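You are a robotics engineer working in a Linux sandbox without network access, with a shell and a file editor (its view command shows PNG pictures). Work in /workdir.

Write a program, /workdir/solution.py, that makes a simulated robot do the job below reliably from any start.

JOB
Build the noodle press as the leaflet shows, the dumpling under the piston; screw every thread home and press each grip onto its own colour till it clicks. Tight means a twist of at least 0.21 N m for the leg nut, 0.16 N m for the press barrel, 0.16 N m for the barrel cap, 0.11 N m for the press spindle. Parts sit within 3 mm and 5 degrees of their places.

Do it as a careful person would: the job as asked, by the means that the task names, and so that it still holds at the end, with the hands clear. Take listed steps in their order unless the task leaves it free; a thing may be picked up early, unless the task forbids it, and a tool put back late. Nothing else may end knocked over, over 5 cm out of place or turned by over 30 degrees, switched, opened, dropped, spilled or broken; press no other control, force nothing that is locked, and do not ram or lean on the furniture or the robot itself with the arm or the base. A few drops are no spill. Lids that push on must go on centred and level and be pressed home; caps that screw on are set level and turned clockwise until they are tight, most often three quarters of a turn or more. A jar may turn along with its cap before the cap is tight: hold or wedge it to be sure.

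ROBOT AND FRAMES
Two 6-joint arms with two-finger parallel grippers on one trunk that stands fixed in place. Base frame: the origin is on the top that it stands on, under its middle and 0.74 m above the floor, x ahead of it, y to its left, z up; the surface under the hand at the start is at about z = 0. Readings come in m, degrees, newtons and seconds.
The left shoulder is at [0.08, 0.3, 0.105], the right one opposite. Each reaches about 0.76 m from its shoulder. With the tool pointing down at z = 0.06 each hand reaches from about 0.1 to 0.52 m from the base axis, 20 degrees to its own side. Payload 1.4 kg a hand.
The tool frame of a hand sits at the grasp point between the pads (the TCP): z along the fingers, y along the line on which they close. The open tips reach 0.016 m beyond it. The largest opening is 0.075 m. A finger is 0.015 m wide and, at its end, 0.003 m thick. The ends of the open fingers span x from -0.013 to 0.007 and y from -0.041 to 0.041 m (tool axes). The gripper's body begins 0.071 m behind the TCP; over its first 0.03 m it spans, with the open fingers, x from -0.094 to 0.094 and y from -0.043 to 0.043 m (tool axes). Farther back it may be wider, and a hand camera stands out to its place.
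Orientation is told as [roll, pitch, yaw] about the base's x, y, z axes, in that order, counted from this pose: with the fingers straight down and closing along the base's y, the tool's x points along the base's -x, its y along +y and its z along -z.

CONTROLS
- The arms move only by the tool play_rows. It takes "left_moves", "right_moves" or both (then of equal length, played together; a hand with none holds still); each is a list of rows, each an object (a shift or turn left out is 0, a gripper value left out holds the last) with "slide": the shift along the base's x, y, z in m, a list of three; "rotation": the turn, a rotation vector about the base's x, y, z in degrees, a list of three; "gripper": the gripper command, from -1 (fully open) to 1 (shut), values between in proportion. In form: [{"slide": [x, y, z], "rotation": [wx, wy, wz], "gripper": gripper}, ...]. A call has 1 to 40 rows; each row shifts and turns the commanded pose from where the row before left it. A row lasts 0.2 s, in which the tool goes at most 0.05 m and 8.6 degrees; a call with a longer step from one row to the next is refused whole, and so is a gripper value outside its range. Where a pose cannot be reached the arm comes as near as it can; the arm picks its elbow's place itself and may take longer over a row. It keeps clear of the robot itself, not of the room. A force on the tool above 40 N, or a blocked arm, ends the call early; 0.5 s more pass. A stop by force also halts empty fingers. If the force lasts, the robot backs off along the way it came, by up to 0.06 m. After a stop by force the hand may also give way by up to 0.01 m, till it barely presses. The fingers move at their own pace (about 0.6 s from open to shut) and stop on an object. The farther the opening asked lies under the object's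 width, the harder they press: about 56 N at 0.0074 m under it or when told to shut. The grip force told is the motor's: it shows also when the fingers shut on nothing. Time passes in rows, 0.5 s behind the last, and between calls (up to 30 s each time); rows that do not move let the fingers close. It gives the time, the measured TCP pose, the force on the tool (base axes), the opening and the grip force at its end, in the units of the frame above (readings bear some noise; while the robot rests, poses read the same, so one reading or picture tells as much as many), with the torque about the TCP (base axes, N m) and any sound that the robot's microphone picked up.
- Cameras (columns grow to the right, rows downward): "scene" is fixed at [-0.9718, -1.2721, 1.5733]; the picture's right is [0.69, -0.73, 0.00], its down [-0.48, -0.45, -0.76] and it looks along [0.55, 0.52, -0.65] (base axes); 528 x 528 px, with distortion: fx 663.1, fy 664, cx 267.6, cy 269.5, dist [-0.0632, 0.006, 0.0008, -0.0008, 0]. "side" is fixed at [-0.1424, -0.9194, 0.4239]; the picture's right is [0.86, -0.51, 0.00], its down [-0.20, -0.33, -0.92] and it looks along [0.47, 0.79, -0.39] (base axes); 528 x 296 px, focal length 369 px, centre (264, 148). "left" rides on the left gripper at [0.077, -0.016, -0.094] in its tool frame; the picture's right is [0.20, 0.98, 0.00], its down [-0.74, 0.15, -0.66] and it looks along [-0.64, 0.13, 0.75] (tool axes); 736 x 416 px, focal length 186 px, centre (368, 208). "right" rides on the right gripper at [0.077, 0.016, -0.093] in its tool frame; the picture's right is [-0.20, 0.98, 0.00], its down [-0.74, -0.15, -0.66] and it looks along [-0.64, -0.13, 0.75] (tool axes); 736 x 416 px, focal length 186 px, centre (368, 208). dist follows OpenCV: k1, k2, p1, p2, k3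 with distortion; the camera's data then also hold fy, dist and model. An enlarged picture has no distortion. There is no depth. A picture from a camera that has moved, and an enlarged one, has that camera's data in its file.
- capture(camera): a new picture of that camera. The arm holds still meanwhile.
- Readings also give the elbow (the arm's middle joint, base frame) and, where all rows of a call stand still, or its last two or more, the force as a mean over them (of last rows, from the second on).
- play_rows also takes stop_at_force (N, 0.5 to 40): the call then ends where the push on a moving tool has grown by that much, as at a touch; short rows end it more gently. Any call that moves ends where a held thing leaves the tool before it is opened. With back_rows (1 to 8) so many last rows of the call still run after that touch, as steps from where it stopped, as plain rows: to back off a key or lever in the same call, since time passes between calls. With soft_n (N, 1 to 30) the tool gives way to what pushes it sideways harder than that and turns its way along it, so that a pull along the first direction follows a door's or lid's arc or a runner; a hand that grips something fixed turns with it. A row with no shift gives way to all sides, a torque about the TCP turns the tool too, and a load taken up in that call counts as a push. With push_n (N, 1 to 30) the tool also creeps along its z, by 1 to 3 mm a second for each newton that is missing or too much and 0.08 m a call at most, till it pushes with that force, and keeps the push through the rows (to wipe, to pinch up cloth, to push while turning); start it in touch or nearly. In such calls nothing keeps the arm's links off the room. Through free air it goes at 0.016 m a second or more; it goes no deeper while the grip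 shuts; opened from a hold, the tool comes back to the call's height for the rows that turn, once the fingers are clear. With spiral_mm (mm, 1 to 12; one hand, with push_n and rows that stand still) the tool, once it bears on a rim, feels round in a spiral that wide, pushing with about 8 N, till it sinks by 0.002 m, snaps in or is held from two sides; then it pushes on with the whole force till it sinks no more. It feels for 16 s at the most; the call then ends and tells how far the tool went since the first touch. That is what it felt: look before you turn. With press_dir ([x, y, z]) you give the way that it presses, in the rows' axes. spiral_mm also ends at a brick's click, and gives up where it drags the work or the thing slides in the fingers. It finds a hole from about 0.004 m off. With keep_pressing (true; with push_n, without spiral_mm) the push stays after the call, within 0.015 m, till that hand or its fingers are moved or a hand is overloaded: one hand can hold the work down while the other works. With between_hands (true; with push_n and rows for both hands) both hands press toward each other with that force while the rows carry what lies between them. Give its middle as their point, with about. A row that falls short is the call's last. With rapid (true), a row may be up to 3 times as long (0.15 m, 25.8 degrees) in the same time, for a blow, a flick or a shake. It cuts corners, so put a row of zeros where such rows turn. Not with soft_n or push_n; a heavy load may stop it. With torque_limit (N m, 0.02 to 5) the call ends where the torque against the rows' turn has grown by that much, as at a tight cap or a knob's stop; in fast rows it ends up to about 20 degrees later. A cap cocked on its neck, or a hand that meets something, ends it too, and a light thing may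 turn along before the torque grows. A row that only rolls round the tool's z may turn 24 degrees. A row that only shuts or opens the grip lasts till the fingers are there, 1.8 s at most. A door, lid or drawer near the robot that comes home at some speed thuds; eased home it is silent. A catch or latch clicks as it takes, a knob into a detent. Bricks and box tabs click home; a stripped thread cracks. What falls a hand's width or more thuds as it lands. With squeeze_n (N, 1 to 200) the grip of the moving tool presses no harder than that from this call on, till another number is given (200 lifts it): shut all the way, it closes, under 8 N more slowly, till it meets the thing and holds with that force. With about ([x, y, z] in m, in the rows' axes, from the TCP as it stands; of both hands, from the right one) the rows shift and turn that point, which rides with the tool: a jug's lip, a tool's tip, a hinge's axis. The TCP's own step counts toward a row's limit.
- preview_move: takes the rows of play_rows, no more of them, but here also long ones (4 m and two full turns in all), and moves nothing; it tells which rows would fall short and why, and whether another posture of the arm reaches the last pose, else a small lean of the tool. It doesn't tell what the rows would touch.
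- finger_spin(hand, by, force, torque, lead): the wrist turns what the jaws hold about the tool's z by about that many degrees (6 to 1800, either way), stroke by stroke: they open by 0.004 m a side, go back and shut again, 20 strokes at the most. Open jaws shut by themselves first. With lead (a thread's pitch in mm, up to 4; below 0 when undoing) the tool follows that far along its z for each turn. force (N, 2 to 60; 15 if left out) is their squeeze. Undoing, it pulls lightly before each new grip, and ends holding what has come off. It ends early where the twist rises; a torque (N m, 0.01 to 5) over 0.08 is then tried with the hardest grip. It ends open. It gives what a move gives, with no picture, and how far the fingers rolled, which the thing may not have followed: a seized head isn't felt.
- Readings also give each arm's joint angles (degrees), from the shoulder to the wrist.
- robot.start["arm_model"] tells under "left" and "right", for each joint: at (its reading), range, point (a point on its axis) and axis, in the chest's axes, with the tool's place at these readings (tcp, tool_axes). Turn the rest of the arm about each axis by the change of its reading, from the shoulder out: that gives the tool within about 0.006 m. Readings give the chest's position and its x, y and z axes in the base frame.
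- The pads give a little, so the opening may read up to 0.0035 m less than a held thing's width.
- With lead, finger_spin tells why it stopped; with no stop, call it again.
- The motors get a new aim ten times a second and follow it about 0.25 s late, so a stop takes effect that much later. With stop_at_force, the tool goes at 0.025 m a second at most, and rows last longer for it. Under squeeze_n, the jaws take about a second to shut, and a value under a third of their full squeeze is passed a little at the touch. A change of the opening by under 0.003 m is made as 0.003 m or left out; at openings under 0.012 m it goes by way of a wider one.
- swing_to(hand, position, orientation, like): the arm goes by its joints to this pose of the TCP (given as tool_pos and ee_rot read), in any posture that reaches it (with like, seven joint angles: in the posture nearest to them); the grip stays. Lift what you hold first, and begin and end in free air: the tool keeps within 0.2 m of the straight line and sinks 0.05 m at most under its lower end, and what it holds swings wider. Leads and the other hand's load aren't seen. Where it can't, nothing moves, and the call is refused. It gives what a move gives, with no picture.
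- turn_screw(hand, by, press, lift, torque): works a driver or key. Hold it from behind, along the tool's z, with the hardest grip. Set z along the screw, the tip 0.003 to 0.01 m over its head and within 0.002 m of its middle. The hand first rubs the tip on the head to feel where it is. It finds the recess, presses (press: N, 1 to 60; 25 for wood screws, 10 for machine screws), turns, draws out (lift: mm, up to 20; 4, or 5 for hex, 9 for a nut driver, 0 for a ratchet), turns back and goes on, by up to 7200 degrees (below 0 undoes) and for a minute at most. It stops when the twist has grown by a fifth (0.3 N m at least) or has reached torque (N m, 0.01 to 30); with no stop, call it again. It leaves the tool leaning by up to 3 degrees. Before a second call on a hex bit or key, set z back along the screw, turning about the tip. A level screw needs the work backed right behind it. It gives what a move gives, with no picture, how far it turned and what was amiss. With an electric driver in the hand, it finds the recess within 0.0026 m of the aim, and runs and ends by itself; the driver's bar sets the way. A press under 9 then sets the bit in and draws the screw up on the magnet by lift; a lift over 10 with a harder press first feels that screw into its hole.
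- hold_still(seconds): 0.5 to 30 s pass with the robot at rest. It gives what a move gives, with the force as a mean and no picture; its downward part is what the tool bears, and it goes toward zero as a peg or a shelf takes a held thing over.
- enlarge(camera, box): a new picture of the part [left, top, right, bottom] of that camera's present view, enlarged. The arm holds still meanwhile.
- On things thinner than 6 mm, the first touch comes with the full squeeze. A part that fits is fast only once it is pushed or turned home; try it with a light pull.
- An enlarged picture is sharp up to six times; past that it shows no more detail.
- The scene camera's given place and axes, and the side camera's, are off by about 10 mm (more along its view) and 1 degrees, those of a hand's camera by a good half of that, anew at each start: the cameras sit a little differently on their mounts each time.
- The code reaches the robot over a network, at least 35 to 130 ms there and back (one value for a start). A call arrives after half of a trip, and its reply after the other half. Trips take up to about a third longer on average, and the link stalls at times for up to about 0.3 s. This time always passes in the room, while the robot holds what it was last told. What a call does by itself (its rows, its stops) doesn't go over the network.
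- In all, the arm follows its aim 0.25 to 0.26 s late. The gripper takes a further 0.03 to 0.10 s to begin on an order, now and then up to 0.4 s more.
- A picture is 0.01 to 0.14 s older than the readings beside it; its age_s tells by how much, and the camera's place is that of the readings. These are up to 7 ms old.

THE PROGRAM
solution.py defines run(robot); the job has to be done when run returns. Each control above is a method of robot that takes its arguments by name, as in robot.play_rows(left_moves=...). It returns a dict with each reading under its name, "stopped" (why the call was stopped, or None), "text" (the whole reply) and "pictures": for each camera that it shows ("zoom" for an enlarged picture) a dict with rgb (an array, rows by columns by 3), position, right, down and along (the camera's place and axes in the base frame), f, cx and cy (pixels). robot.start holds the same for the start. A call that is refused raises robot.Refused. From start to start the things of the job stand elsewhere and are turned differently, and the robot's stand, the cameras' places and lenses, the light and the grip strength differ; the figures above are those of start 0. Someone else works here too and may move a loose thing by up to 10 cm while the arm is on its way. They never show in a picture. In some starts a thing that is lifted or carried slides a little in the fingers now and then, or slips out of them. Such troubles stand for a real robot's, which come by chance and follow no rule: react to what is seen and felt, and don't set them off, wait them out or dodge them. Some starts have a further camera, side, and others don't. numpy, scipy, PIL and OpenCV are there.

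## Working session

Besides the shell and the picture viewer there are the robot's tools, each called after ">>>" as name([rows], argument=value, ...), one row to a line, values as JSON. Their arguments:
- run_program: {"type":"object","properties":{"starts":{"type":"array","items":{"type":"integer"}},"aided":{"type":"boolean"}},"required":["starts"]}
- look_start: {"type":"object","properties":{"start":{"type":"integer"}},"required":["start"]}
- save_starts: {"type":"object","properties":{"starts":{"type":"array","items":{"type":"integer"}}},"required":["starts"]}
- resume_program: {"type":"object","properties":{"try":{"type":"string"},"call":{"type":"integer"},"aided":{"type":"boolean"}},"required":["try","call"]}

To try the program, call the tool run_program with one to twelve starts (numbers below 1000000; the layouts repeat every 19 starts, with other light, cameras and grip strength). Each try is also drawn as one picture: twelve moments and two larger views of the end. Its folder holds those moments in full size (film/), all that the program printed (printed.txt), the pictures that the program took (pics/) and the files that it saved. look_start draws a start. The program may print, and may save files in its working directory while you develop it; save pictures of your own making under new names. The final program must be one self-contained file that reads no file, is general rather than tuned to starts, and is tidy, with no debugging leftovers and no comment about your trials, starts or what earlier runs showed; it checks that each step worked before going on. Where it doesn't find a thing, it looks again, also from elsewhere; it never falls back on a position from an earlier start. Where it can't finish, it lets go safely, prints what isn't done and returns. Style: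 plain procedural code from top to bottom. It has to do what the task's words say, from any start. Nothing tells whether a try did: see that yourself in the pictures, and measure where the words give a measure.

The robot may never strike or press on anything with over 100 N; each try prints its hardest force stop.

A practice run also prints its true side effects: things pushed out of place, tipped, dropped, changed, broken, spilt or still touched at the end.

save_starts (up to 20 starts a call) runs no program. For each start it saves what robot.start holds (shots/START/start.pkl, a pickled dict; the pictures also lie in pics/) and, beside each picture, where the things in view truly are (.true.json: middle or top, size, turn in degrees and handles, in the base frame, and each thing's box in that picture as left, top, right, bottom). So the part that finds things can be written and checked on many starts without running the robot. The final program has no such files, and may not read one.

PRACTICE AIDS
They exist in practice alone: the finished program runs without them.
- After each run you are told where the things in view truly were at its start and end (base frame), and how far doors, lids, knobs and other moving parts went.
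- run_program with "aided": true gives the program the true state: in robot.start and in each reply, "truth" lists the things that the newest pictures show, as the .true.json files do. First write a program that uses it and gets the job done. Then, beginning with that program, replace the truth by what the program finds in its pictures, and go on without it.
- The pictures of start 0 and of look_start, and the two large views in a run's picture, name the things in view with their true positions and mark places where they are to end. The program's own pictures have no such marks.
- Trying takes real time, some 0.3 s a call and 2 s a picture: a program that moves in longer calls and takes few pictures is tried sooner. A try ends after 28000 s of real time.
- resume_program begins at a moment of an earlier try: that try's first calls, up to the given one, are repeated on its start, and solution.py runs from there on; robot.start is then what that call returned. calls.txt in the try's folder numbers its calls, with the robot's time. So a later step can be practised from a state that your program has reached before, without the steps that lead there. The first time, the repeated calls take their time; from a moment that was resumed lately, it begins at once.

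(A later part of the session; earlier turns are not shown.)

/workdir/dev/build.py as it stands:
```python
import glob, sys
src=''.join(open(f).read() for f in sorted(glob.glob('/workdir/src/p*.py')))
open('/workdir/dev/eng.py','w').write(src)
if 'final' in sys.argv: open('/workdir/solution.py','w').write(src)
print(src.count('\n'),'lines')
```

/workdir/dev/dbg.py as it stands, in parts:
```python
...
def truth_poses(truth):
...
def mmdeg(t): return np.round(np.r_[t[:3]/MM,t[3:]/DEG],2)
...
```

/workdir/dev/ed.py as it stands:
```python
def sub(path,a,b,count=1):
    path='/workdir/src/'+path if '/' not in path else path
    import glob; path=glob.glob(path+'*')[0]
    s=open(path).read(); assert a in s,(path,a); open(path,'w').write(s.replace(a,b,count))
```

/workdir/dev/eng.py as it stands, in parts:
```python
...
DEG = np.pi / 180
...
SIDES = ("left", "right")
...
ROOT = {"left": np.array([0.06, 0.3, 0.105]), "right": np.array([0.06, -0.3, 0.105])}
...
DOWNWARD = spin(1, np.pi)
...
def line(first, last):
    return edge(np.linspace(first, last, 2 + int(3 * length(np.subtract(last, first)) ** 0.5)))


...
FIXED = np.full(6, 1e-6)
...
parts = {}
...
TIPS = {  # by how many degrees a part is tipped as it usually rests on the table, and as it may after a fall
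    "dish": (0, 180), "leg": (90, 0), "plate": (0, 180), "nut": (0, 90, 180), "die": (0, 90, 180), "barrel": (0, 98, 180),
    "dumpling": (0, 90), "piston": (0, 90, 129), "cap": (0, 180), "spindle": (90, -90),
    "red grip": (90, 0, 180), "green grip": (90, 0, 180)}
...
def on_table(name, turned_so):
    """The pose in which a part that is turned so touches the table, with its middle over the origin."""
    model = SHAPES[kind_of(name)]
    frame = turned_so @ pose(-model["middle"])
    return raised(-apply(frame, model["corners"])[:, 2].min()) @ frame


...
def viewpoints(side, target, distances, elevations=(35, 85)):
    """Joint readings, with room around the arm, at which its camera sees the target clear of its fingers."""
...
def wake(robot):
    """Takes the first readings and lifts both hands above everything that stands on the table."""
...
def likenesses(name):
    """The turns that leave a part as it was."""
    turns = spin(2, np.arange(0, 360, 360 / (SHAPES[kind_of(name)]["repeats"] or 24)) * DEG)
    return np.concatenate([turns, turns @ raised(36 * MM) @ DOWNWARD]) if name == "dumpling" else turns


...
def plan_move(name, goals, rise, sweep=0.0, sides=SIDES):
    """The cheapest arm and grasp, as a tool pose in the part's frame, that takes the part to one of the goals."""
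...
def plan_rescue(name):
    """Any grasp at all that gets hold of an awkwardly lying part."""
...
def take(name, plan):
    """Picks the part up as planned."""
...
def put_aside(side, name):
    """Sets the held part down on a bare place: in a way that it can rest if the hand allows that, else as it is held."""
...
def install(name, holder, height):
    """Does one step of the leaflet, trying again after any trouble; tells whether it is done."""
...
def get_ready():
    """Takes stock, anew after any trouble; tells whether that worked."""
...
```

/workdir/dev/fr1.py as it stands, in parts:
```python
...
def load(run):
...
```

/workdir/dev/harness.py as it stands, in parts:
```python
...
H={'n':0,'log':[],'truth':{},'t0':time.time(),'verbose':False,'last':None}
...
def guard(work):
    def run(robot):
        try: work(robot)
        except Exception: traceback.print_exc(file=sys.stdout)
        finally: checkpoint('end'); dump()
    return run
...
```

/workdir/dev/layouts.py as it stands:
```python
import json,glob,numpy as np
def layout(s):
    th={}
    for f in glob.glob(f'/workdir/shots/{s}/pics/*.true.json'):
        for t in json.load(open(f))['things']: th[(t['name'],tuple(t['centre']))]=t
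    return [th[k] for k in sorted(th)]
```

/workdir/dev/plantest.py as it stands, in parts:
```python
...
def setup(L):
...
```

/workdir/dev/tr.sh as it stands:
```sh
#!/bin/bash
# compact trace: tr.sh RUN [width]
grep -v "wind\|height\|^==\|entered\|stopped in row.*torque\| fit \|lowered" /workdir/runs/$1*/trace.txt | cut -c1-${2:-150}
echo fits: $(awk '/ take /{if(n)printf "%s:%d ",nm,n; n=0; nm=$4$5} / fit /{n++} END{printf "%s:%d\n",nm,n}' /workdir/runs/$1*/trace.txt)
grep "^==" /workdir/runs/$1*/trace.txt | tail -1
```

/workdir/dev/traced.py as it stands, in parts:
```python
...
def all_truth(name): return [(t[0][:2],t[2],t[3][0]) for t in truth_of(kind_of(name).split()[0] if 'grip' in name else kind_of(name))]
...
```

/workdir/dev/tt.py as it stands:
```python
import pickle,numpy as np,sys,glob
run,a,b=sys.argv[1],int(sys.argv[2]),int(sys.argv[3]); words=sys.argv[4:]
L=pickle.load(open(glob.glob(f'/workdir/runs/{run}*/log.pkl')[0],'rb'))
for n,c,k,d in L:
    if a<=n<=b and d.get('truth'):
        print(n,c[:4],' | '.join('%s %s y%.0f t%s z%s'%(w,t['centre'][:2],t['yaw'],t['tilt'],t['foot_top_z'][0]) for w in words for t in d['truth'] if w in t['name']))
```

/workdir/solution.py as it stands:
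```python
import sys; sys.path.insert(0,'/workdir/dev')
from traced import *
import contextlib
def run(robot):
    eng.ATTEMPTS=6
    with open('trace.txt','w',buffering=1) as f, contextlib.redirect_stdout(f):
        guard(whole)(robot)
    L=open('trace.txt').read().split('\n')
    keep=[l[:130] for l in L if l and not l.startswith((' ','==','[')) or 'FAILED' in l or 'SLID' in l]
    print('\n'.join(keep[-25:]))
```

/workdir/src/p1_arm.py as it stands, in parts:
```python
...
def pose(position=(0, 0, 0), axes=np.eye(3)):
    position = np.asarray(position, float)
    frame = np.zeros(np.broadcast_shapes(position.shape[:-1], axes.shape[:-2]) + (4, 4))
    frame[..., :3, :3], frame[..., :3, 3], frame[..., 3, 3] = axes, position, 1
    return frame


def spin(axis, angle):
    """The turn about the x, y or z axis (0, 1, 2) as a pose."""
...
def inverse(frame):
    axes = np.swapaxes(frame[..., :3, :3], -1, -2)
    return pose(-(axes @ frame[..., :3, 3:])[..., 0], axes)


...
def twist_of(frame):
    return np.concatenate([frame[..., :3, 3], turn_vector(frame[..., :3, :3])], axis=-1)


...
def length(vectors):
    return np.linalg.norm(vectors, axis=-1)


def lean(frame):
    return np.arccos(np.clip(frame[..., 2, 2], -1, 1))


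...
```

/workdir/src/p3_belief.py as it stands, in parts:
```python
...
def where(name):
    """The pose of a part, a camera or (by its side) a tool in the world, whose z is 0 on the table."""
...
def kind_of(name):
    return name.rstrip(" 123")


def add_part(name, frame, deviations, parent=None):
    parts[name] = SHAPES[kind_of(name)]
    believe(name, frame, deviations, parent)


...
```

```bash
cd /workdir; grep -h "gauge" runs/09[56]*/trace.txt runs/06[69]*/trace.txt| cut -c1-150; cat > /tmp/a.py <<'E'
import sys,glob; sys.path.insert(0,'/workdir/dev')
from harness import *
np.set_printoptions(precision=1,suppress=True,linewidth=200)
for r in ('096_start15','096_start11','095_start10'):
  fs=sorted(glob.glob(f'/workdir/runs/{r}/s[0-9]*.pkl'))
  for f in fs[:6]+fs[6::25]:
    s=pickle.load(open(f,'rb'))[0]; v=s['belief']['value']
    print(r,f[-8:-4],[mmdeg(twist_of(inverse(pose(ROOT[k]))@v[k+' root'])).round(1) for k in SIDES],(v['base'][:2,3]*1000).round(0))
E
python /tmp/a.py
```

```text
  gauge [ -8.86 -11.21   0.94] OFF leg 3 [-4.  2. -0.]; median 1.2 missing: []
  gauge [-3.33 -7.84  0.4 ] OFF leg 1 [-4.  2. -0.]; median 1.1 missing: []
  gauge [ 8.67 -2.59  0.33] median 0.9 missing: []
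  gauge [-40.34  -5.08  -0.49] median 0.7 missing: []
  gauge [-1.36 -5.89  0.02] median 1.0 missing: []
  gauge [-5.82 -5.68  0.95] median 1.5 missing: []
096_start15 0070 [array([-13.2,  -6. ,  -5.1,   0.3,  -0.2,   0.1]), array([-29.9,  -4.2,  -2.8,   0.2,  -0.5,  -0.1])] [297. 241.]
096_start15 0079 [array([-13.1,  -4. ,  -4.8,   0.3,  -0.1,  -0. ]), array([-31.4,  -2.5,  -2.8,   0.2,  -0.6,  -0.2])] [297. 242.]
096_start15 0082 [array([-13.9,  -5.8,  -5. ,   0.3,  -0.1,   0.1]), array([-30.5,  -3.2,  -3.5,   0.2,  -0.6,  -0.1])] [297. 242.]
096_start15 0090 [array([-13.1,  -6.2,  -5.1,   0.2,  -0.3,   0.1]), array([-30.4,  -3.3,  -3.8,   0.2,  -0.5,  -0.1])] [297. 242.]
096_start15 0092 [array([-12.8,  -5.9,  -5.2,   0.2,  -0.3,   0.1]), array([-30.8,  -3. ,  -3.4,   0.2,  -0.5,  -0.2])] [297. 242.]
096_start15 0094 [array([-13.2,  -6.3,  -5.3,   0.2,  -0.3,   0.1]), array([-30.8,  -3.1,  -3.6,   0.2,  -0.5,  -0.2])] [296. 242.]
096_start15 0096 [array([-12.9,  -6.1,  -5. ,   0.2,  -0.3,   0.1]), array([-30.4,  -2.9,  -3.6,   0.2,  -0.5,  -0.2])] [297. 242.]
096_start15 0185 [array([-13.4,  -6.9,  -5.1,   0.3,  -0.3,   0.3]), array([-27.9,  -4. ,  -4.2,   0.3,  -0.5,   0. ])] [296. 243.]
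096_start15 0308 [array([-13.5,  -6.3,  -5.7,   0.3,  -0.4,   0.2]), array([-27.8,  -3.9,  -4.3,   0.3,  -0.5,   0. ])] [297. 243.]
096_start15 0422 [array([-13.3,  -5.9,  -4.9,   0.4,  -0.4,   0.2]), array([-27.8,  -3.4,  -4.5,   0.3,  -0.6,  -0. ])] [297. 244.]
096_start15 0568 [array([-13.6,  -5.5,  -4.7,   0.4,  -0.3,   0.2]), array([-28.1,  -3.2,  -4.6,   0.3,  -0.6,  -0. ])] [297. 244.]
096_start15 0687 [array([-13.2,  -5.8,  -4.7,   0.4,  -0.2,   0.2]), array([-27. ,  -3.7,  -4.6,   0.3,  -0.6,   0. ])] [297. 243.]
096_start15 0813 [array([-13.4,  -5.9,  -4.4,   0.4,  -0.3,   0.2]), array([-28.7,  -5. ,  -3.3,   0.2,  -0.3,   0. ])] [297. 243.]
096_start15 0955 [array([-13.1,  -6.2,  -4.6,   0.4,  -0.2,   0.2]), array([-27.4,  -5.5,  -3.3,   0.1,  -0.2,   0.1])] [297. 243.]
096_start15 1107 [array([-13.2,  -6.3,  -4.4,   0.4,  -0.2,   0.3]), array([-27.1,  -6.1,  -3.1,   0.1,  -0.2,   0.1])] [297. 243.]
096_start11 0068 [array([ 4.7, -8.3, -3.8,  0.1, -0.6,  0.1]), array([-6.7, -2.1, -2. , -0.4, -0.3,  0. ])] [ 375. -269.]
096_start11 0079 [array([ 6.6, -7.6, -3.6,  0.1, -0.6, -0. ]), array([-6.8, -1.4,  0.9, -0.4, -0.3, -0.1])] [ 376. -269.]
096_start11 0083 [array([ 7.4, -8.5, -3.6,  0.1, -0.6, -0. ]), array([-6.6, -2.3,  0.7, -0.4, -0.3, -0.1])] [ 376. -270.]
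096_start11 0085 [array([ 7.6, -8.3, -3.5,  0.1, -0.6, -0.1]), array([-6.8, -2.1,  0.6, -0.4, -0.3, -0.1])] [ 376. -271.]
096_start11 0087 [array([ 7. , -8.4, -3.5,  0.1, -0.6, -0. ]), array([-8. , -2.1,  1.6, -0.4, -0.2, -0.1])] [ 375. -270.]
096_start11 0091 [array([ 7.4, -7.5, -3.6,  0.1, -0.6, -0.1]), array([-8. , -1.3,  2.5, -0.4, -0.3, -0.1])] [ 375. -270.]
096_start11 0103 [array([ 7.5, -7.6, -3.6,  0.1, -0.6, -0.1]), array([-7.8, -1. ,  0.2, -0.4, -0.3, -0.2])] [ 375. -270.]
096_start11 0207 [array([ 8.5, -7.5, -4.4, -0. , -0.6, -0.1]), array([-7.6, -1.1, -0.4, -0.4, -0.3, -0.2])] [ 375. -270.]
096_start11 0343 [array([ 8.3, -6.7, -4.4, -0. , -0.6, -0.1]), array([-7.6, -0.1, -0.5, -0.3, -0.3, -0.2])] [ 375. -269.]
096_start11 0470 [array([ 8. , -7.2, -4.3, -0. , -0.6, -0.1]), array([-7.6, -0.7, -0.6, -0.3, -0.4, -0.2])] [ 376. -270.]
095_start10 0071 [array([-5.6, -4.2, -2.9,  0.2, -0.7,  0.7]), array([-16.9,  -8.2,   2.1,  -0.1,  -0.4,   0.4])] [324. 290.]
095_start10 0082 [array([-5.9, -5.8, -3.1,  0.1, -0.8,  0.8]), array([-16. ,  -9.6,   2.1,  -0.1,  -0.4,   0.5])] [323. 289.]
095_start10 0087 [array([-5.9, -6.4, -3.7,  0.1, -0.7,  0.8]), array([-15.6, -10.4,   2.2,  -0.1,  -0.4,   0.5])] [323. 288.]
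095_start10 0090 [array([-5.7, -5.4, -2.5,  0.1, -0.7,  0.7]), array([-16.1,  -9.3,   2.2,  -0.1,  -0.4,   0.4])] [324. 289.]
095_start10 0093 [array([-5.7, -5.2, -2.4,  0.2, -0.7,  0.7]), array([-16.4,  -9.1,   2.2,  -0.1,  -0.4,   0.4])] [324. 289.]
095_start10 0095 [array([-5.5, -4.8, -2.2,  0.1, -0.7,  0.7]), array([-16.9,  -8.7,   2.2,  -0.1,  -0.4,   0.4])] [324. 289.]
095_start10 0102 [array([-5.4, -4.7, -2.4,  0.1, -0.7,  0.6]), array([-16.9,  -8.7,   2.2,  -0.1,  -0.4,   0.4])] [324. 289.]
095_start10 0204 [array([-7.4, -6.6, -0.8,  0.1, -0.7,  0.8]), array([-16.2, -10.4,   2.8,  -0.2,  -0.4,   0.5])] [323. 288.]
095_start10 0337 [array([-7.4, -6.6, -0.3,  0.1, -0.7,  0.7]), array([-16.6, -10.4,   2.6,  -0.2,  -0.4,   0.4])] [323. 289.]
095_start10 0469 [array([-7.9, -6.9, -0.2,  0.1, -0.7,  0.7]), array([-18.4, -12. ,   3.2,  -0.1,  -0.4,   0.4])] [323. 288.]
095_start10 0588 [array([-7.9, -6.8, -0.2,  0.1, -0.7,  0.7]), array([-18.4, -11.9,   3.1,  -0.1,  -0.5,   0.4])] [322. 288.]
095_start10 0716 [array([-8.1, -6.8, -0.2,  0.1, -0.7,  0.7]), array([-18.6, -11.8,   3.1,  -0.1,  -0.5,   0.4])] [323. 288.]
095_start10 0850 [array([-8.1, -6.9, -0.2,  0.1, -0.7,  0.7]), array([-18.2, -11.7,   2.9,  -0.1,  -0.5,   0.4])] [323. 288.]
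095_start10 0997 [array([-7.5, -7.1, -0.5,  0.1, -0.7,  0.7]), array([-16.2, -12.2,   1.1,  -0.1,  -0.5,   0.5])] [323. 287.]
095_start10 1112 [array([-7.7, -7.2, -0.4,  0.1, -0.7,  0.7]), array([-16.6, -12. ,   1. ,  -0.1,  -0.6,   0.4])] [326. 288.]
```

>>> run_program(starts=[11,16], aided=true)

```text
start 11: the program ran to its end; ended at 1786 s after 1117 calls; force stops 0; side effects: none; picture: runs/097_start11/film.png
truly, at the start (base frame, m): press base middle [0.365, -0.27, 0.018], turned 178.0 degrees; noodle dish middle [0.146, 0.163, 0.014], turned -179.0 degrees; press leg middle [0.474, -0.433, 0.054], turned -110.0 degrees; press leg middle [0.457, -0.48, 0.054], turned -110.0 degrees; press leg middle [0.44, -0.528, 0.054], turned -110.0 degrees; press top plate middle [0.316, -0.014, 0.009], turned -88.0 degrees; noodle die middle [0.146, -0.131, 0.008], turned -150.0 degrees; rice dumpling middle [0.499, -0.094, 0.018], turned 168.0 degrees; press piston middle [0.207, -0.332, 0.015], turned 112.0 degrees; leg nut middle [0.201, -0.203, 0.007], turned 9.0 degrees; leg nut middle [0.272, -0.568, 0.007], turned -146.0 degrees; leg nut middle [0.238, -0.51, 0.007], turned -97.0 degrees; press barrel middle [0.407, 0.195, 0.039], turned 148.0 degrees; barrel cap middle [0.316, -0.484, 0.014], turned -44.0 degrees; press spindle middle [0.42, -0.584, 0.046], turned -20.0 degrees; red spindle grip middle [0.127, -0.588, 0.011], turned -117.0 degrees
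truly, at the end (base frame, m): press base middle [0.365, -0.27, 0.018], turned 178.0 degrees; noodle dish middle [0.367, -0.27, 0.028], turned 67.0 degrees; press leg middle [0.363, -0.35, 0.062], turned -94.0 degrees; press leg middle [0.435, -0.232, 0.062], turned -64.0 degrees; press leg middle [0.297, -0.228, 0.062], turned -34.0 degrees; press top plate middle [0.364, -0.29, 0.092], turned 178.0 degrees; noodle die middle [0.364, -0.27, 0.101], turned 119.0 degrees; rice dumpling middle [0.362, -0.268, 0.115], turned 143.0 degrees; press piston middle [0.366, -0.27, 0.148], turned 73.0 degrees; leg nut middle [0.363, -0.35, 0.101], turned -117.0 degrees; leg nut middle [0.297, -0.228, 0.101], turned -95.0 degrees; leg nut middle [0.435, -0.232, 0.101], turned -60.0 degrees; press barrel middle [0.365, -0.27, 0.133], turned 144.0 degrees; barrel cap middle [0.365, -0.27, 0.176], turned 30.0 degrees; press spindle middle [0.365, -0.27, 0.208], turned 14.0 degrees; red spindle grip middle [0.324, -0.28, 0.243], turned -171.0 degrees
   [114 t135] SLID dish 0.69 [-1.4  0.9  4.4  6.  -1.4  2. ]
nut 1: it slipped out of the hand
green grip: it lies the other way round
   [1059 t1700] SLID green grip 0.61 [ 1.6 -4.3  2.8  1.4  0.5  0.2]
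The press is built.

start 16: the program ran to its end; ended at 1063 s after 749 calls; force stops 0; side effects: none; picture: runs/097_start16/film.png
truly, at the start (base frame, m): press base middle [0.338, -0.25, 0.018], turned -87.0 degrees; noodle dish middle [0.279, 0.199, 0.014], turned 140.0 degrees; press leg middle [0.459, -0.447, 0.054], turned -86.0 degrees; press leg middle [0.463, -0.497, 0.054], turned -86.0 degrees; press leg middle [0.467, -0.547, 0.054], turned -86.0 degrees; press top plate middle [0.328, -0.036, 0.009], turned -80.0 degrees; noodle die middle [0.261, -0.461, 0.008], turned 72.0 degrees; rice dumpling middle [0.119, -0.173, 0.018], turned 42.0 degrees; press piston middle [0.126, -0.402, 0.015], turned -60.0 degrees; leg nut middle [0.506, -0.267, 0.007], turned -43.0 degrees; leg nut middle [0.167, -0.303, 0.007], turned -76.0 degrees; leg nut middle [0.35, -0.584, 0.007], turned -104.0 degrees; press barrel middle [0.648, 0.05, 0.039], turned 48.0 degrees; barrel cap middle [0.429, -0.684, 0.014], turned 5.0 degrees; press spindle middle [0.471, -0.607, 0.046], turned 4.0 degrees; red spindle grip middle [0.202, -0.699, 0.011], turned -52.0 degrees
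truly, at the end (base frame, m): press base middle [0.338, -0.25, 0.018], turned -87.0 degrees; noodle dish middle [0.339, -0.251, 0.028], turned 35.0 degrees; press leg middle [0.417, -0.246, 0.062], turned -89.0 degrees; press leg middle [0.295, -0.183, 0.062], turned -58.0 degrees; press leg middle [0.302, -0.321, 0.062], turned -117.0 degrees; press top plate middle [0.358, -0.249, 0.092], turned -87.0 degrees; noodle die middle [0.338, -0.25, 0.101], turned 122.0 degrees; rice dumpling middle [0.119, -0.173, 0.018], turned 42.0 degrees; press piston middle [0.126, -0.402, 0.015], turned -60.0 degrees; leg nut middle [0.417, -0.246, 0.101], turned -63.0 degrees; leg nut middle [0.302, -0.321, 0.101], turned 55.0 degrees; leg nut middle [0.295, -0.183, 0.101], turned -17.0 degrees; press barrel middle [0.73, 0.034, 0.039], turned 48.0 degrees; barrel cap middle [0.429, -0.684, 0.014], turned 5.0 degrees; press spindle middle [0.472, -0.607, 0.046], turned 4.0 degrees; red spindle grip middle [0.202, -0.699, 0.011], turned -52.0 degrees
   [110 t125] SLID dish 0.77 [-2.4  0.5  6.1  3.6 -4.9  1.1]
barrel: it is no longer where it was
barrel: it was not found
barrel: it was not found
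barrel: it was not found
barrel: it was not found
barrel: it was not found
[748 t1054] FAILED barrel []
Not done: barrel, dumpling, piston, cap, spindle, red grip, green grip
```

```bash
cd /workdir; grep -c "" /dev/null; for f in runs/0[4-9]*/trace.txt; do n=$(grep -c "take " $f); m=$(grep "no longer where" $f | tr '\n' ';'); [ $n -gt 8 ] && echo "$f takes $n: $m"; done; dev/tr.sh 097_start16 170 | grep -v "comb \|way round\|nip" | tail -26; python dev/tt.py 097_start16 555 600 barrel | cut -c1-100
```

```text
0
runs/049_start1/trace.txt takes 16: 
runs/052_start1/trace.txt takes 14: 
runs/053_start1/trace.txt takes 16: it is no longer where it was;it is no longer where it was;it is no longer where it was;it is no longer where it was;it is no longer where it was;
runs/060_start1/trace.txt takes 13: 
runs/065_start2/trace.txt takes 22: 
runs/066_start3/trace.txt takes 20: green grip: it is no longer where it was;
runs/067_start4/trace.txt takes 11: nut 3: it is no longer where it was;nut 3: it is no longer where it was;
runs/069_start5/trace.txt takes 21: nut 3: it is no longer where it was;
runs/074_start6/trace.txt takes 17: dish: it is no longer where it was;leg 2: it is no longer where it was;leg 2: it is no longer where it was;
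runs/075_start7/trace.txt takes 25: dish: it is no longer where it was;
runs/076_start9/trace.txt takes 43: dish: it is no longer where it was;dumpling: it is no longer where it was;piston: it is no longer where it was;
runs/091_start9/trace.txt takes 27: dumpling: it is no longer where it was;piston: it is no longer where it was;cap: it is no longer where it was;cap: it is no longer where it was;
runs/093_start11/trace.txt takes 14: leg 3: it is no longer where it was;
runs/094_start14/trace.txt takes 32: spindle : it is no longer where it was;spindle : it is no longer where it was;spindle : it is no longer where it was;spindle : it is no longer where it was;spindle : it is no longer where it was;spindle : it is no longer where it was;spindle : it is no longer where it was;piston : it is no longer where it was;
runs/095_start10/trace.txt takes 20: nut 2: it is no longer where it was;
runs/095_start13/trace.txt takes 20: 
runs/096_start11/trace.txt takes 10: 
runs/096_start15/trace.txt takes 21: 
runs/097_start11/trace.txt takes 20: 
runs/097_start16/trace.txt takes 10: barrel: it is no longer where it was;
[531 t792] take barrel left cost 3.67 placing 0.78 tilt 45 [0.637 0.043 0.   ]
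barrel: it is no longer where it was
[535 t809] find barrel
   [539 t815] looked from elsewhere barrel 0.12 []
   [549 t833] combing; truth [([0.73, 0.034], 0, 0.0), ([0.429, -0.684], 0, 0.0)]
barrel: it was not found
[549 t833] find barrel
   [551 t836] looked from elsewhere barrel 0.06 []
   [564 t857] combing; truth [([0.73, 0.034], 0, 0.0), ([0.429, -0.684], 0, 0.0)]
barrel: it was not found
[599 t871] find barrel
   [601 t878] looked from elsewhere barrel 0.06 []
   [621 t909] combing; truth [([0.73, 0.034], 0, 0.0), ([0.429, -0.684], 0, 0.0)]
barrel: it was not found
[637 t917] find barrel
   [639 t923] looked from elsewhere barrel 0.07 []
   [664 t966] combing; truth [([0.73, 0.034], 0, 0.0), ([0.429, -0.684], 0, 0.0)]
barrel: it was not found
[698 t986] find barrel
   [700 t993] looked from elsewhere barrel 0.09 []
   [730 t1049] combing; truth [([0.73, 0.034], 0, 0.0), ([0.429, -0.684], 0, 0.0)]
barrel: it was not found
[748 t1054] FAILED barrel []
Not done: barrel, dumpling, piston, cap, spindle, red grip, green grip
fits: dishright:2 leg1:1 leg2:1 leg3:1 plateright:1 nut1:1 nut2:1 nut3:3 dieright:1 barrelleft:0
== [749] end  sim 1064 real 1086 (waiting 965)
555 capt barrel [0.73, 0.034] y48 t0 z0.0 | barrel [0.429, -0.684] y5 t0 z0.0
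556 play barrel [0.73, 0.034] y48 t0 z0.0 | barrel [0.429, -0.684] y5 t0 z0.0
557 capt barrel [0.73, 0.034] y48 t0 z0.0 | barrel [0.429, -0.684] y5 t0 z0.0
558 play barrel [0.73, 0.034] y48 t0 z0.0 | barrel [0.429, -0.684] y5 t0 z0.0
559 capt barrel [0.73, 0.034] y48 t0 z0.0 | barrel [0.429, -0.684] y5 t0 z0.0
560 play barrel [0.73, 0.034] y48 t0 z0.0 | barrel [0.429, -0.684] y5 t0 z0.0
561 capt barrel [0.73, 0.034] y48 t0 z0.0 | barrel [0.429, -0.684] y5 t0 z0.0
562 play barrel [0.73, 0.034] y48 t0 z0.0 | barrel [0.429, -0.684] y5 t0 z0.0
563 play barrel [0.73, 0.034] y48 t0 z0.0 | barrel [0.429, -0.684] y5 t0 z0.0
564 capt barrel [0.73, 0.034] y48 t0 z0.0 | barrel [0.429, -0.684] y5 t0 z0.0
565 play barrel [0.73, 0.034] y48 t0 z0.0 | barrel [0.429, -0.684] y5 t0 z0.0
566 play barrel [0.73, 0.034] y48 t0 z0.0 | barrel [0.429, -0.684] y5 t0 z0.0
567 capt barrel [0.73, 0.034] y48 t0 z0.0 | barrel [0.429, -0.684] y5 t0 z0.0
568 enla barrel [0.73, 0.034] y48 t0 z0.0 | barrel [0.429, -0.684] y5 t0 z0.0
569 enla barrel [0.73, 0.034] y48 t0 z0.0 | barrel [0.429, -0.684] y5 t0 z0.0
570 enla barrel [0.73, 0.034] y48 t0 z0.0 | barrel [0.429, -0.684] y5 t0 z0.0
571 enla barrel [0.73, 0.034] y48 t0 z0.0 | barrel [0.429, -0.684] y5 t0 z0.0
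572 enla barrel [0.73, 0.034] y48 t0 z0.0 | barrel [0.429, -0.684] y5 t0 z0.0
573 enla barrel [0.73, 0.034] y48 t0 z0.0 | barrel [0.429, -0.684] y5 t0 z0.0
574 enla barrel [0.73, 0.034] y48 t0 z0.0 | barrel [0.429, -0.684] y5 t0 z0.0
575 enla barrel [0.73, 0.034] y48 t0 z0.0 | barrel [0.429, -0.684] y5 t0 z0.0
576 enla barrel [0.73, 0.034] y48 t0 z0.0 | barrel [0.429, -0.684] y5 t0 z0.0
577 enla barrel [0.73, 0.034] y48 t0 z0.0 | barrel [0.429, -0.684] y5 t0 z0.0
578 enla barrel [0.73, 0.034] y48 t0 z0.0 | barrel [0.429, -0.684] y5 t0 z0.0
579 enla barrel [0.73, 0.034] y48 t0 z0.0 | barrel [0.429, -0.684] y5 t0 z0.0
580 enla barrel [0.73, 0.034] y48 t0 z0.0 | barrel [0.429, -0.684] y5 t0 z0.0
581 enla barrel [0.73, 0.034] y48 t0 z0.0 | barrel [0.429, -0.684] y5 t0 z0.0
582 enla barrel [0.73, 0.034] y48 t0 z0.0 | barrel [0.429, -0.684] y5 t0 z0.0
583 play barrel [0.73, 0.034] y48 t0 z0.0 | barrel [0.429, -0.684] y5 t0 z0.0
584 capt barrel [0.73, 0.034] y48 t0 z0.0 | barrel [0.429, -0.684] y5 t0 z0.0
585 enla barrel [0.73, 0.034] y48 t0 z0.0 | barrel [0.429, -0.684] y5 t0 z0.0
586 enla barrel [0.73, 0.034] y48 t0 z0.0 | barrel [0.429, -0.684] y5 t0 z0.0
587 enla barrel [0.73, 0.034] y48 t0 z0.0 | barrel [0.429, -0.684] y5 t0 z0.0
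588 enla barrel [0.73, 0.034] y48 t0 z0.0 | barrel [0.429, -0.684] y5 t0 z0.0
589 enla barrel [0.73, 0.034] y48 t0 z0.0 | barrel [0.429, -0.684] y5 t0 z0.0
590 enla barrel [0.73, 0.034] y48 t0 z0.0 | barrel [0.429, -0.684] y5 t0 z0.0
591 enla barrel [0.73, 0.034] y48 t0 z0.0 | barrel [0.429, -0.684] y5 t0 z0.0
592 enla barrel [0.73, 0.034] y48 t0 z0.0 | barrel [0.429, -0.684] y5 t0 z0.0
593 enla barrel [0.73, 0.034] y48 t0 z0.0 | barrel [0.429, -0.684] y5 t0 z0.0
594 enla barrel [0.73, 0.034] y48 t0 z0.0 | barrel [0.429, -0.684] y5 t0 z0.0
595 enla barrel [0.73, 0.034] y48 t0 z0.0 | barrel [0.429, -0.684] y5 t0 z0.0
596 enla barrel [0.73, 0.034] y48 t0 z0.0 | barrel [0.429, -0.684] y5 t0 z0.0
597 enla barrel [0.73, 0.034] y48 t0 z0.0 | barrel [0.429, -0.684] y5 t0 z0.0
598 enla barrel [0.73, 0.034] y48 t0 z0.0 | barrel [0.429, -0.684] y5 t0 z0.0
599 enla barrel [0.73, 0.034] y48 t0 z0.0 | barrel [0.429, -0.684] y5 t0 z0.0
600 play barrel [0.73, 0.034] y48 t0 z0.0 | barrel [0.429, -0.684] y5 t0 z0.0
```

View /workdir/runs/097_start16/film.png

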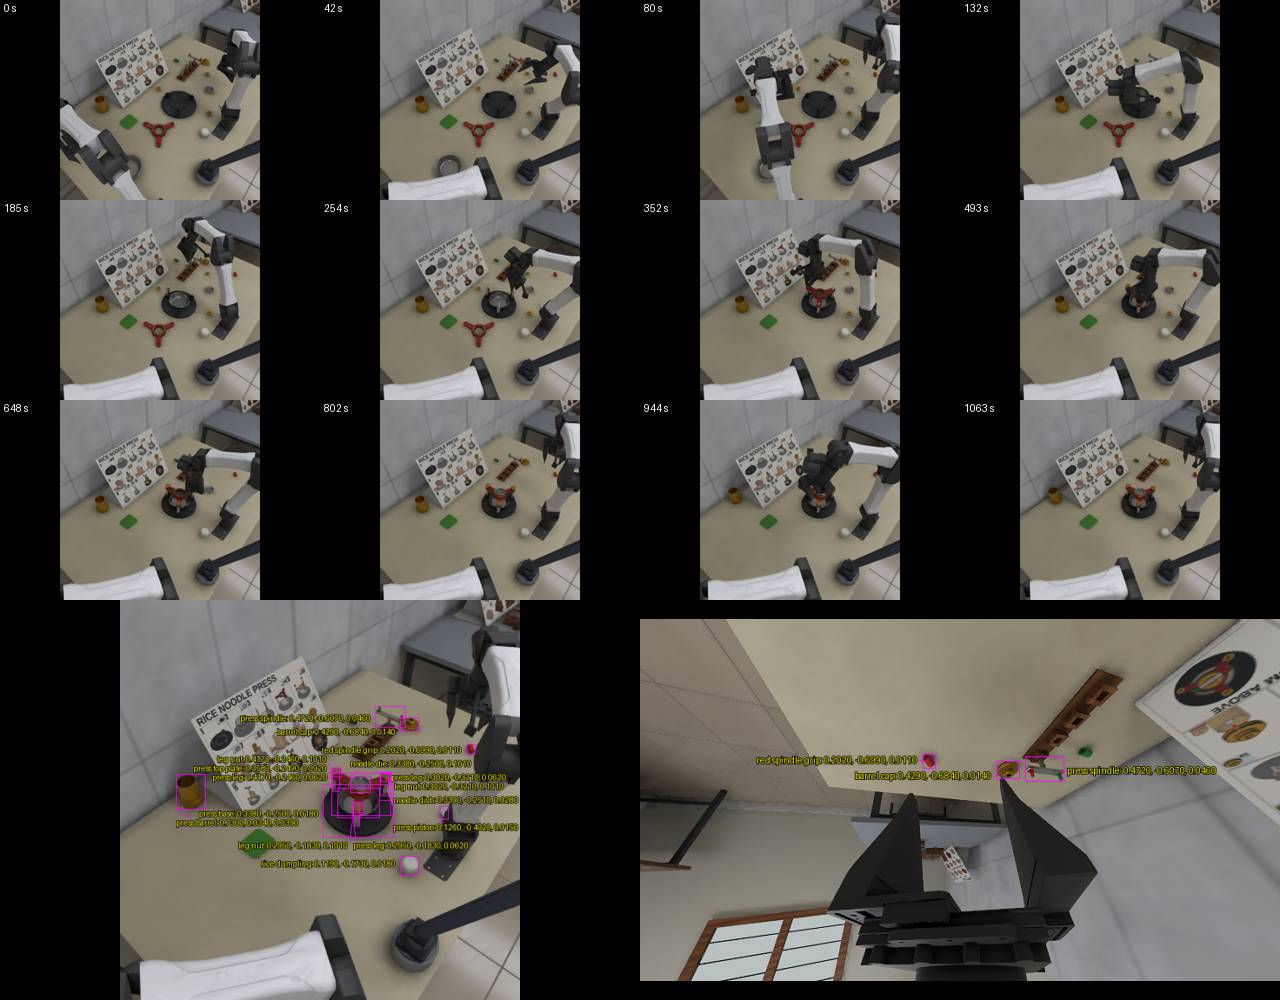

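```bash
cd /workdir; PYTHONPATH=dev python - <<'E'
from ed import sub
sub('p1','JOINT_LOW = np.array([-170, -86, -55, -176, -72, -116]) * DEG','JOINT_LOW = np.array([-170, -86, -65, -176, -72, -116]) * DEG')
sub('p3','(elbow > -68)','(elbow > -72)')
sub('p7','''    cost += (np.maximum(joints[..., 2] - 52 * DEG, 0) / (20 * DEG)) ** 2''','''    cost += (np.maximum(np.abs(joints[..., 2] - 7 * DEG) - 45 * DEG, 0) / (20 * DEG)) ** 2''')
sub('p7','tilts = np.arange(-30, 70, 7.5)','tilts = np.arange(-30, 80, 7.5)')
sub('p7','"barrel": [((0, 0), (36, 48, 62), 55, (0,), 0, 0)]','"barrel": [((0, 0), (36, 48, 62, 72), 55, (0,), 0, 0)]')
sub('p6','(points[..., 0] < 0.68) & (np.abs(points[..., 1]) < 0.8)','(points[..., 0] < 0.8) & (np.abs(points[..., 1]) < 0.88)')
E
python dev/build.py; cd dev; cat > /tmp/p.py <<'E'
import sys; sys.path.insert(0,'/workdir/dev')
from plantest import *
rows=[]
for L in range(19):
    for n,T in truth_poses(layout(L)).items():
        d=min(length((T[:2,3]-ROOT[s][:2])) for s in SIDES); rows.append((d,L,n,T[:2,3].round(2)))
for r in sorted(rows,key=lambda r:-r[0])[:22]: print('%.2f'%r[0],*r[1:])
print('max |y|',sorted([(abs(r[3][1]),r[1],r[2]) for r in rows])[-6:],'min x',sorted([(r[3][0],r[1],r[2]) for r in rows])[:6])
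setup(16); keep={k:parts[k] for k in('pole','mount 1','mount 2')}; parts.clear(); parts.update(keep); add_part('leaflet',pose([.9,-.3,0]),FIXED)
for name in ('dish','plate','nut 1','die','barrel','dumpling','piston','cap','red grip'):
    out=[]
    for r in np.arange(.6,.78,.01):
        add_part(name,pose([.06+r,.3,0])@on_table(name,spin(0,TIPS[kind_of(name)][0]*DEG)),FIXED)
        goals=pose([.3,.3,0])@on_table(name,spin(0,TIPS[kind_of(name)][0]*DEG))@likenesses(name)
        p=plan_move(name,goals,.02,sides=['left'])
        if p: out=(r.round(2),'%.1f'%p['cost'],'%.0f'%(lean(where(name)@p['grasp']@DOWNWARD)/DEG))
    print(name,out); del parts[name]
E
python /tmp/p.py; python - <<'E'
import pickle,glob,sys
sys.path.insert(0,'/workdir/dev')
for r in ('097_start16','097_start11','096_start15','095_start10','095_start13'):
    s=pickle.load(open(sorted(glob.glob(f'/workdir/runs/{r}/ck_*.pkl'))[0],'rb')); print(r,s['belief']['value']['leaflet'][:3,3].round(3),s['belief']['value']['base'][:2,3].round(3))
E
```

```text
2674 lines
0.64 16 barrel [0.65 0.05]
0.61 3 red grip [ 0.63 -0.5 ]
0.60 10 barrel [0.45 0.75]
0.60 14 barrel [0.48 0.73]
0.58 17 nut 3 [ 0.58 -0.56]
0.58 7 barrel [0.54 0.64]
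0.58 10 red grip [ 0.56 -0.01]
0.58 7 dumpling [0.42 0.75]
0.57 14 dumpling [0.59 0.52]
0.57 8 barrel [0.61 0.43]
0.55 8 cap [ 0.61 -0.28]
0.55 12 barrel [0.59 0.14]
0.55 3 cap [ 0.48 -0.65]
0.54 5 barrel [0.59 0.18]
0.54 13 barrel [0.5  0.61]
0.53 16 cap [ 0.43 -0.68]
0.53 12 dumpling [ 0.5 -0. ]
0.52 9 dumpling [0.53 0.06]
0.52 15 leg 3 [ 0.49 -0.01]
0.52 4 barrel [0.56 0.19]
0.51 16 spindle [ 0.47 -0.61]
0.51 7 leg 2 [0.48 0.  ]
max |y| [(np.float64(0.71), 17, 'red grip'), (np.float64(0.72), 10, 'dish'), (np.float64(0.72), 17, 'piston'), (np.float64(0.73), 14, 'barrel'), (np.float64(0.75), 7, 'dumpling'), (np.float64(0.75), 10, 'barrel')] min x [(np.float64(0.0), 0, 'nut 1'), (np.float64(0.03), 0, 'nut 2'), (np.float64(0.07), 15, 'cap'), (np.float64(0.08), 7, 'nut 1'), (np.float64(0.08), 17, 'nut 1'), (np.float64(0.09), 1, 'dish')]
dish (np.float64(0.73), '6.4', '54')
plate (np.float64(0.68), '8.4', '53')
nut 1 (np.float64(0.65), '5.6', '45')
die (np.float64(0.68), '7.7', '53')
barrel (np.float64(0.73), '9.8', '68')
dumpling (np.float64(0.68), '5.9', '53')
piston (np.float64(0.68), '6.2', '53')
cap (np.float64(0.68), '6.9', '53')
red grip (np.float64(0.66), '5.4', '45')
097_start16 [ 0.546 -0.239  0.001] [ 0.32  -0.255]
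097_start11 [ 0.592 -0.262  0.   ] [ 0.379 -0.268]
096_start15 [ 0.529  0.241 -0.004] [0.297 0.244]
095_start10 [ 0.541  0.286 -0.001] [0.326 0.288]
095_start13 [0.564 0.213 0.   ] [0.407 0.197]
```

```bash
cd /workdir; PYTHONPATH=dev python - <<'E'
from ed import sub
sub('p6','np.arange(-0.04, 0.66, 0.04), np.arange(-0.76, 0.78, 0.04), 0)','np.arange(-0.04, 0.7, 0.04), np.arange(-0.8, 0.82, 0.04), 0)')
sub('p6','choices = viewpoints(side, target, (0.2, 0.4), (40, 88))','choices = viewpoints(side, target, (0.2, 0.4), (40 if target[0] < 0.6 else 30, 88))')
E
python dev/build.py; cat > solution.py <<'E'
import sys; sys.path.insert(0,'/workdir/dev')
from traced import *
def work(robot):
    H['last']=robot.start; H['truth']=robot.start.get('truth',[]); H['show']=1
    eng.wake(robot); eng.get_ready(); eng.ATTEMPTS=5
    def put_in(name,holder,seats):
        goals=(pose([.3,.3,0])@likenesses(name),.02)
        plan=plan_move(name,*goals)
        if plan is None:
            plan=eng.plan_rescue(name)
        eng.take(name,plan); eng.put_aside(plan['side'],name); print('PUT',all_truth(name)); raise KeyboardInterrupt
    eng.put_in=put_in
    try: eng.install('barrel','plate',10)
    except KeyboardInterrupt: pass
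run=guard(work)
E
```

```text
2674 lines
```

>>> run_program(starts=[16], aided=true)

```text
start 16: the program ran to its end; ended at 247 s after 226 calls; force stops 0; side effects: np barrel on the floor; picture: runs/098_start16/film.png
truly, at the start (base frame, m): press base middle [0.338, -0.25, 0.018], turned -87.0 degrees; noodle dish middle [0.279, 0.199, 0.014], turned 140.0 degrees; press leg middle [0.459, -0.447, 0.054], turned -86.0 degrees; press leg middle [0.463, -0.497, 0.054], turned -86.0 degrees; press leg middle [0.467, -0.547, 0.054], turned -86.0 degrees; press top plate middle [0.328, -0.036, 0.009], turned -80.0 degrees; noodle die middle [0.261, -0.461, 0.008], turned 72.0 degrees; rice dumpling middle [0.119, -0.173, 0.018], turned 42.0 degrees; press piston middle [0.126, -0.402, 0.015], turned -60.0 degrees; leg nut middle [0.506, -0.267, 0.007], turned -43.0 degrees; leg nut middle [0.167, -0.303, 0.007], turned -76.0 degrees; leg nut middle [0.35, -0.584, 0.007], turned -104.0 degrees; press barrel middle [0.648, 0.05, 0.039], turned 48.0 degrees; barrel cap middle [0.429, -0.684, 0.014], turned 5.0 degrees; press spindle middle [0.471, -0.607, 0.046], turned 4.0 degrees; red spindle grip middle [0.202, -0.699, 0.011], turned -52.0 degrees
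truly, at the end (base frame, m): press base middle [0.338, -0.25, 0.018], turned -87.0 degrees; noodle dish middle [0.279, 0.199, 0.014], turned 140.0 degrees; press leg middle [0.459, -0.447, 0.054], turned -86.0 degrees; press leg middle [0.463, -0.497, 0.054], turned -86.0 degrees; press leg middle [0.467, -0.547, 0.054], turned -86.0 degrees; press top plate middle [0.328, -0.036, 0.009], turned -80.0 degrees; noodle die middle [0.261, -0.461, 0.008], turned 72.0 degrees; rice dumpling middle [0.119, -0.173, 0.018], turned 42.0 degrees; press piston middle [0.126, -0.402, 0.015], turned -60.0 degrees; leg nut middle [0.506, -0.267, 0.007], turned -43.0 degrees; leg nut middle [0.167, -0.303, 0.007], turned -76.0 degrees; leg nut middle [0.35, -0.584, 0.007], turned -104.0 degrees; press barrel middle [0.053, 0.617, -0.707], turned 154.0 degrees; barrel cap middle [0.429, -0.684, 0.014], turned 5.0 degrees; press spindle middle [0.471, -0.607, 0.046], turned 4.0 degrees; red spindle grip middle [0.202, -0.699, 0.011], turned -52.0 degrees
  gauge [-21.46   3.94  -1.  ] median 1.4 missing: []
== [96] stock  sim 111 real 100 (waiting 82)
[96 t111] take barrel left cost 4.00 placing 1.34 tilt 45 [ 0.628  0.044 -0.   ]
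[109 t129] set down barrel
   [114 t140] lowered [-1.8  1.5 -1.2 -0.5  0.3] F[ 1  3 -2] T-0.06 g53.9 [([0.112, 0.576], 153.0, 1, -0.005)]
   [115] heard: thud
   [116] heard: thud
   [120 t147] looked from elsewhere barrel 0.32 []
   [122 t149] looked from elsewhere barrel 0.23 []
barrel: it is not where it was put
[122 t149] find barrel
   [124 t151] looked from elsewhere barrel 0.00 []
   [132 t160] combing; truth [([0.053, 0.617], 98, -0.763), ([0.429, -0.684], 0, 0.0)]
barrel: it was not found
[142 t169] find barrel
   [145 t171] looked from elsewhere barrel 0.00 []
   [159 t188] combing; truth [([0.053, 0.617], 98, -0.763), ([0.429, -0.684], 0, 0.0)]
barrel: it was not found
[171 t196] find barrel
   [174 t200] looked from elsewhere barrel 0.00 []
   [184 t213] combing; truth [([0.053, 0.617], 98, -0.763), ([0.429, -0.684], 0, 0.0)]
barrel: it was not found
[196 t219] find barrel
   [199 t222] looked from elsewhere barrel 0.00 []
   [214 t238] combing; truth [([0.053, 0.617], 98, -0.763), ([0.429, -0.684], 0, 0.0)]
barrel: it was not found
[226 t246] FAILED barrel []
== [226] barrel  sim 246 real 231 (waiting 188)
== [226] end  sim 246 real 231 (waiting 188)
```

```bash
cd /workdir; cat > /tmp/a.py <<'E'
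import sys,pickle; sys.path.insert(0,'/workdir/dev')
import numpy as np,cv2
tiles=[]
for L in range(19):
    s=pickle.load(open(f'/workdir/shots/{L}/start.pkl','rb')); p=s['pictures']['scene']
    X,Y=np.meshgrid(np.arange(1.0,-.3,-.008),np.arange(1.2,-1.2,-.008),indexing='ij')
    P=np.dstack([X,Y,0*X])-p['position']; R=np.array([p['right'],p['down'],p['along']]); c=P@R.T
    x,y=c[...,0]/c[...,2],c[...,1]/c[...,2]; k=p.get('dist',[0]*5); r2=x*x+y*y; f=1+k[0]*r2+k[1]*r2*r2
    im=cv2.remap(p['rgb'],(p['f']*x*f+p['cx']).astype('f4'),(p['f']*y*f+p['cy']).astype('f4'),cv2.INTER_LINEAR)
    for yy in (-.6,0,.6): cv2.line(im,(int((1.2-yy)/.008),0),(int((1.2-yy)/.008),200),(0,0,255),1)
    for xx in (0,.7): cv2.line(im,(0,int((1-xx)/.008)),(300,int((1-xx)/.008)),(0,0,255),1)
    cv2.putText(im,str(L),(3,14),0,.5,(255,255,0),1); tiles.append(im)
tiles.append(0*tiles[0])
cv2.imwrite('/workdir/pics/a.png',np.vstack([np.hstack(tiles[i:i+4]) for i in range(0,20,4)])[:,:,::-1])
E
python /tmp/a.py
```

```text
(no output)
```

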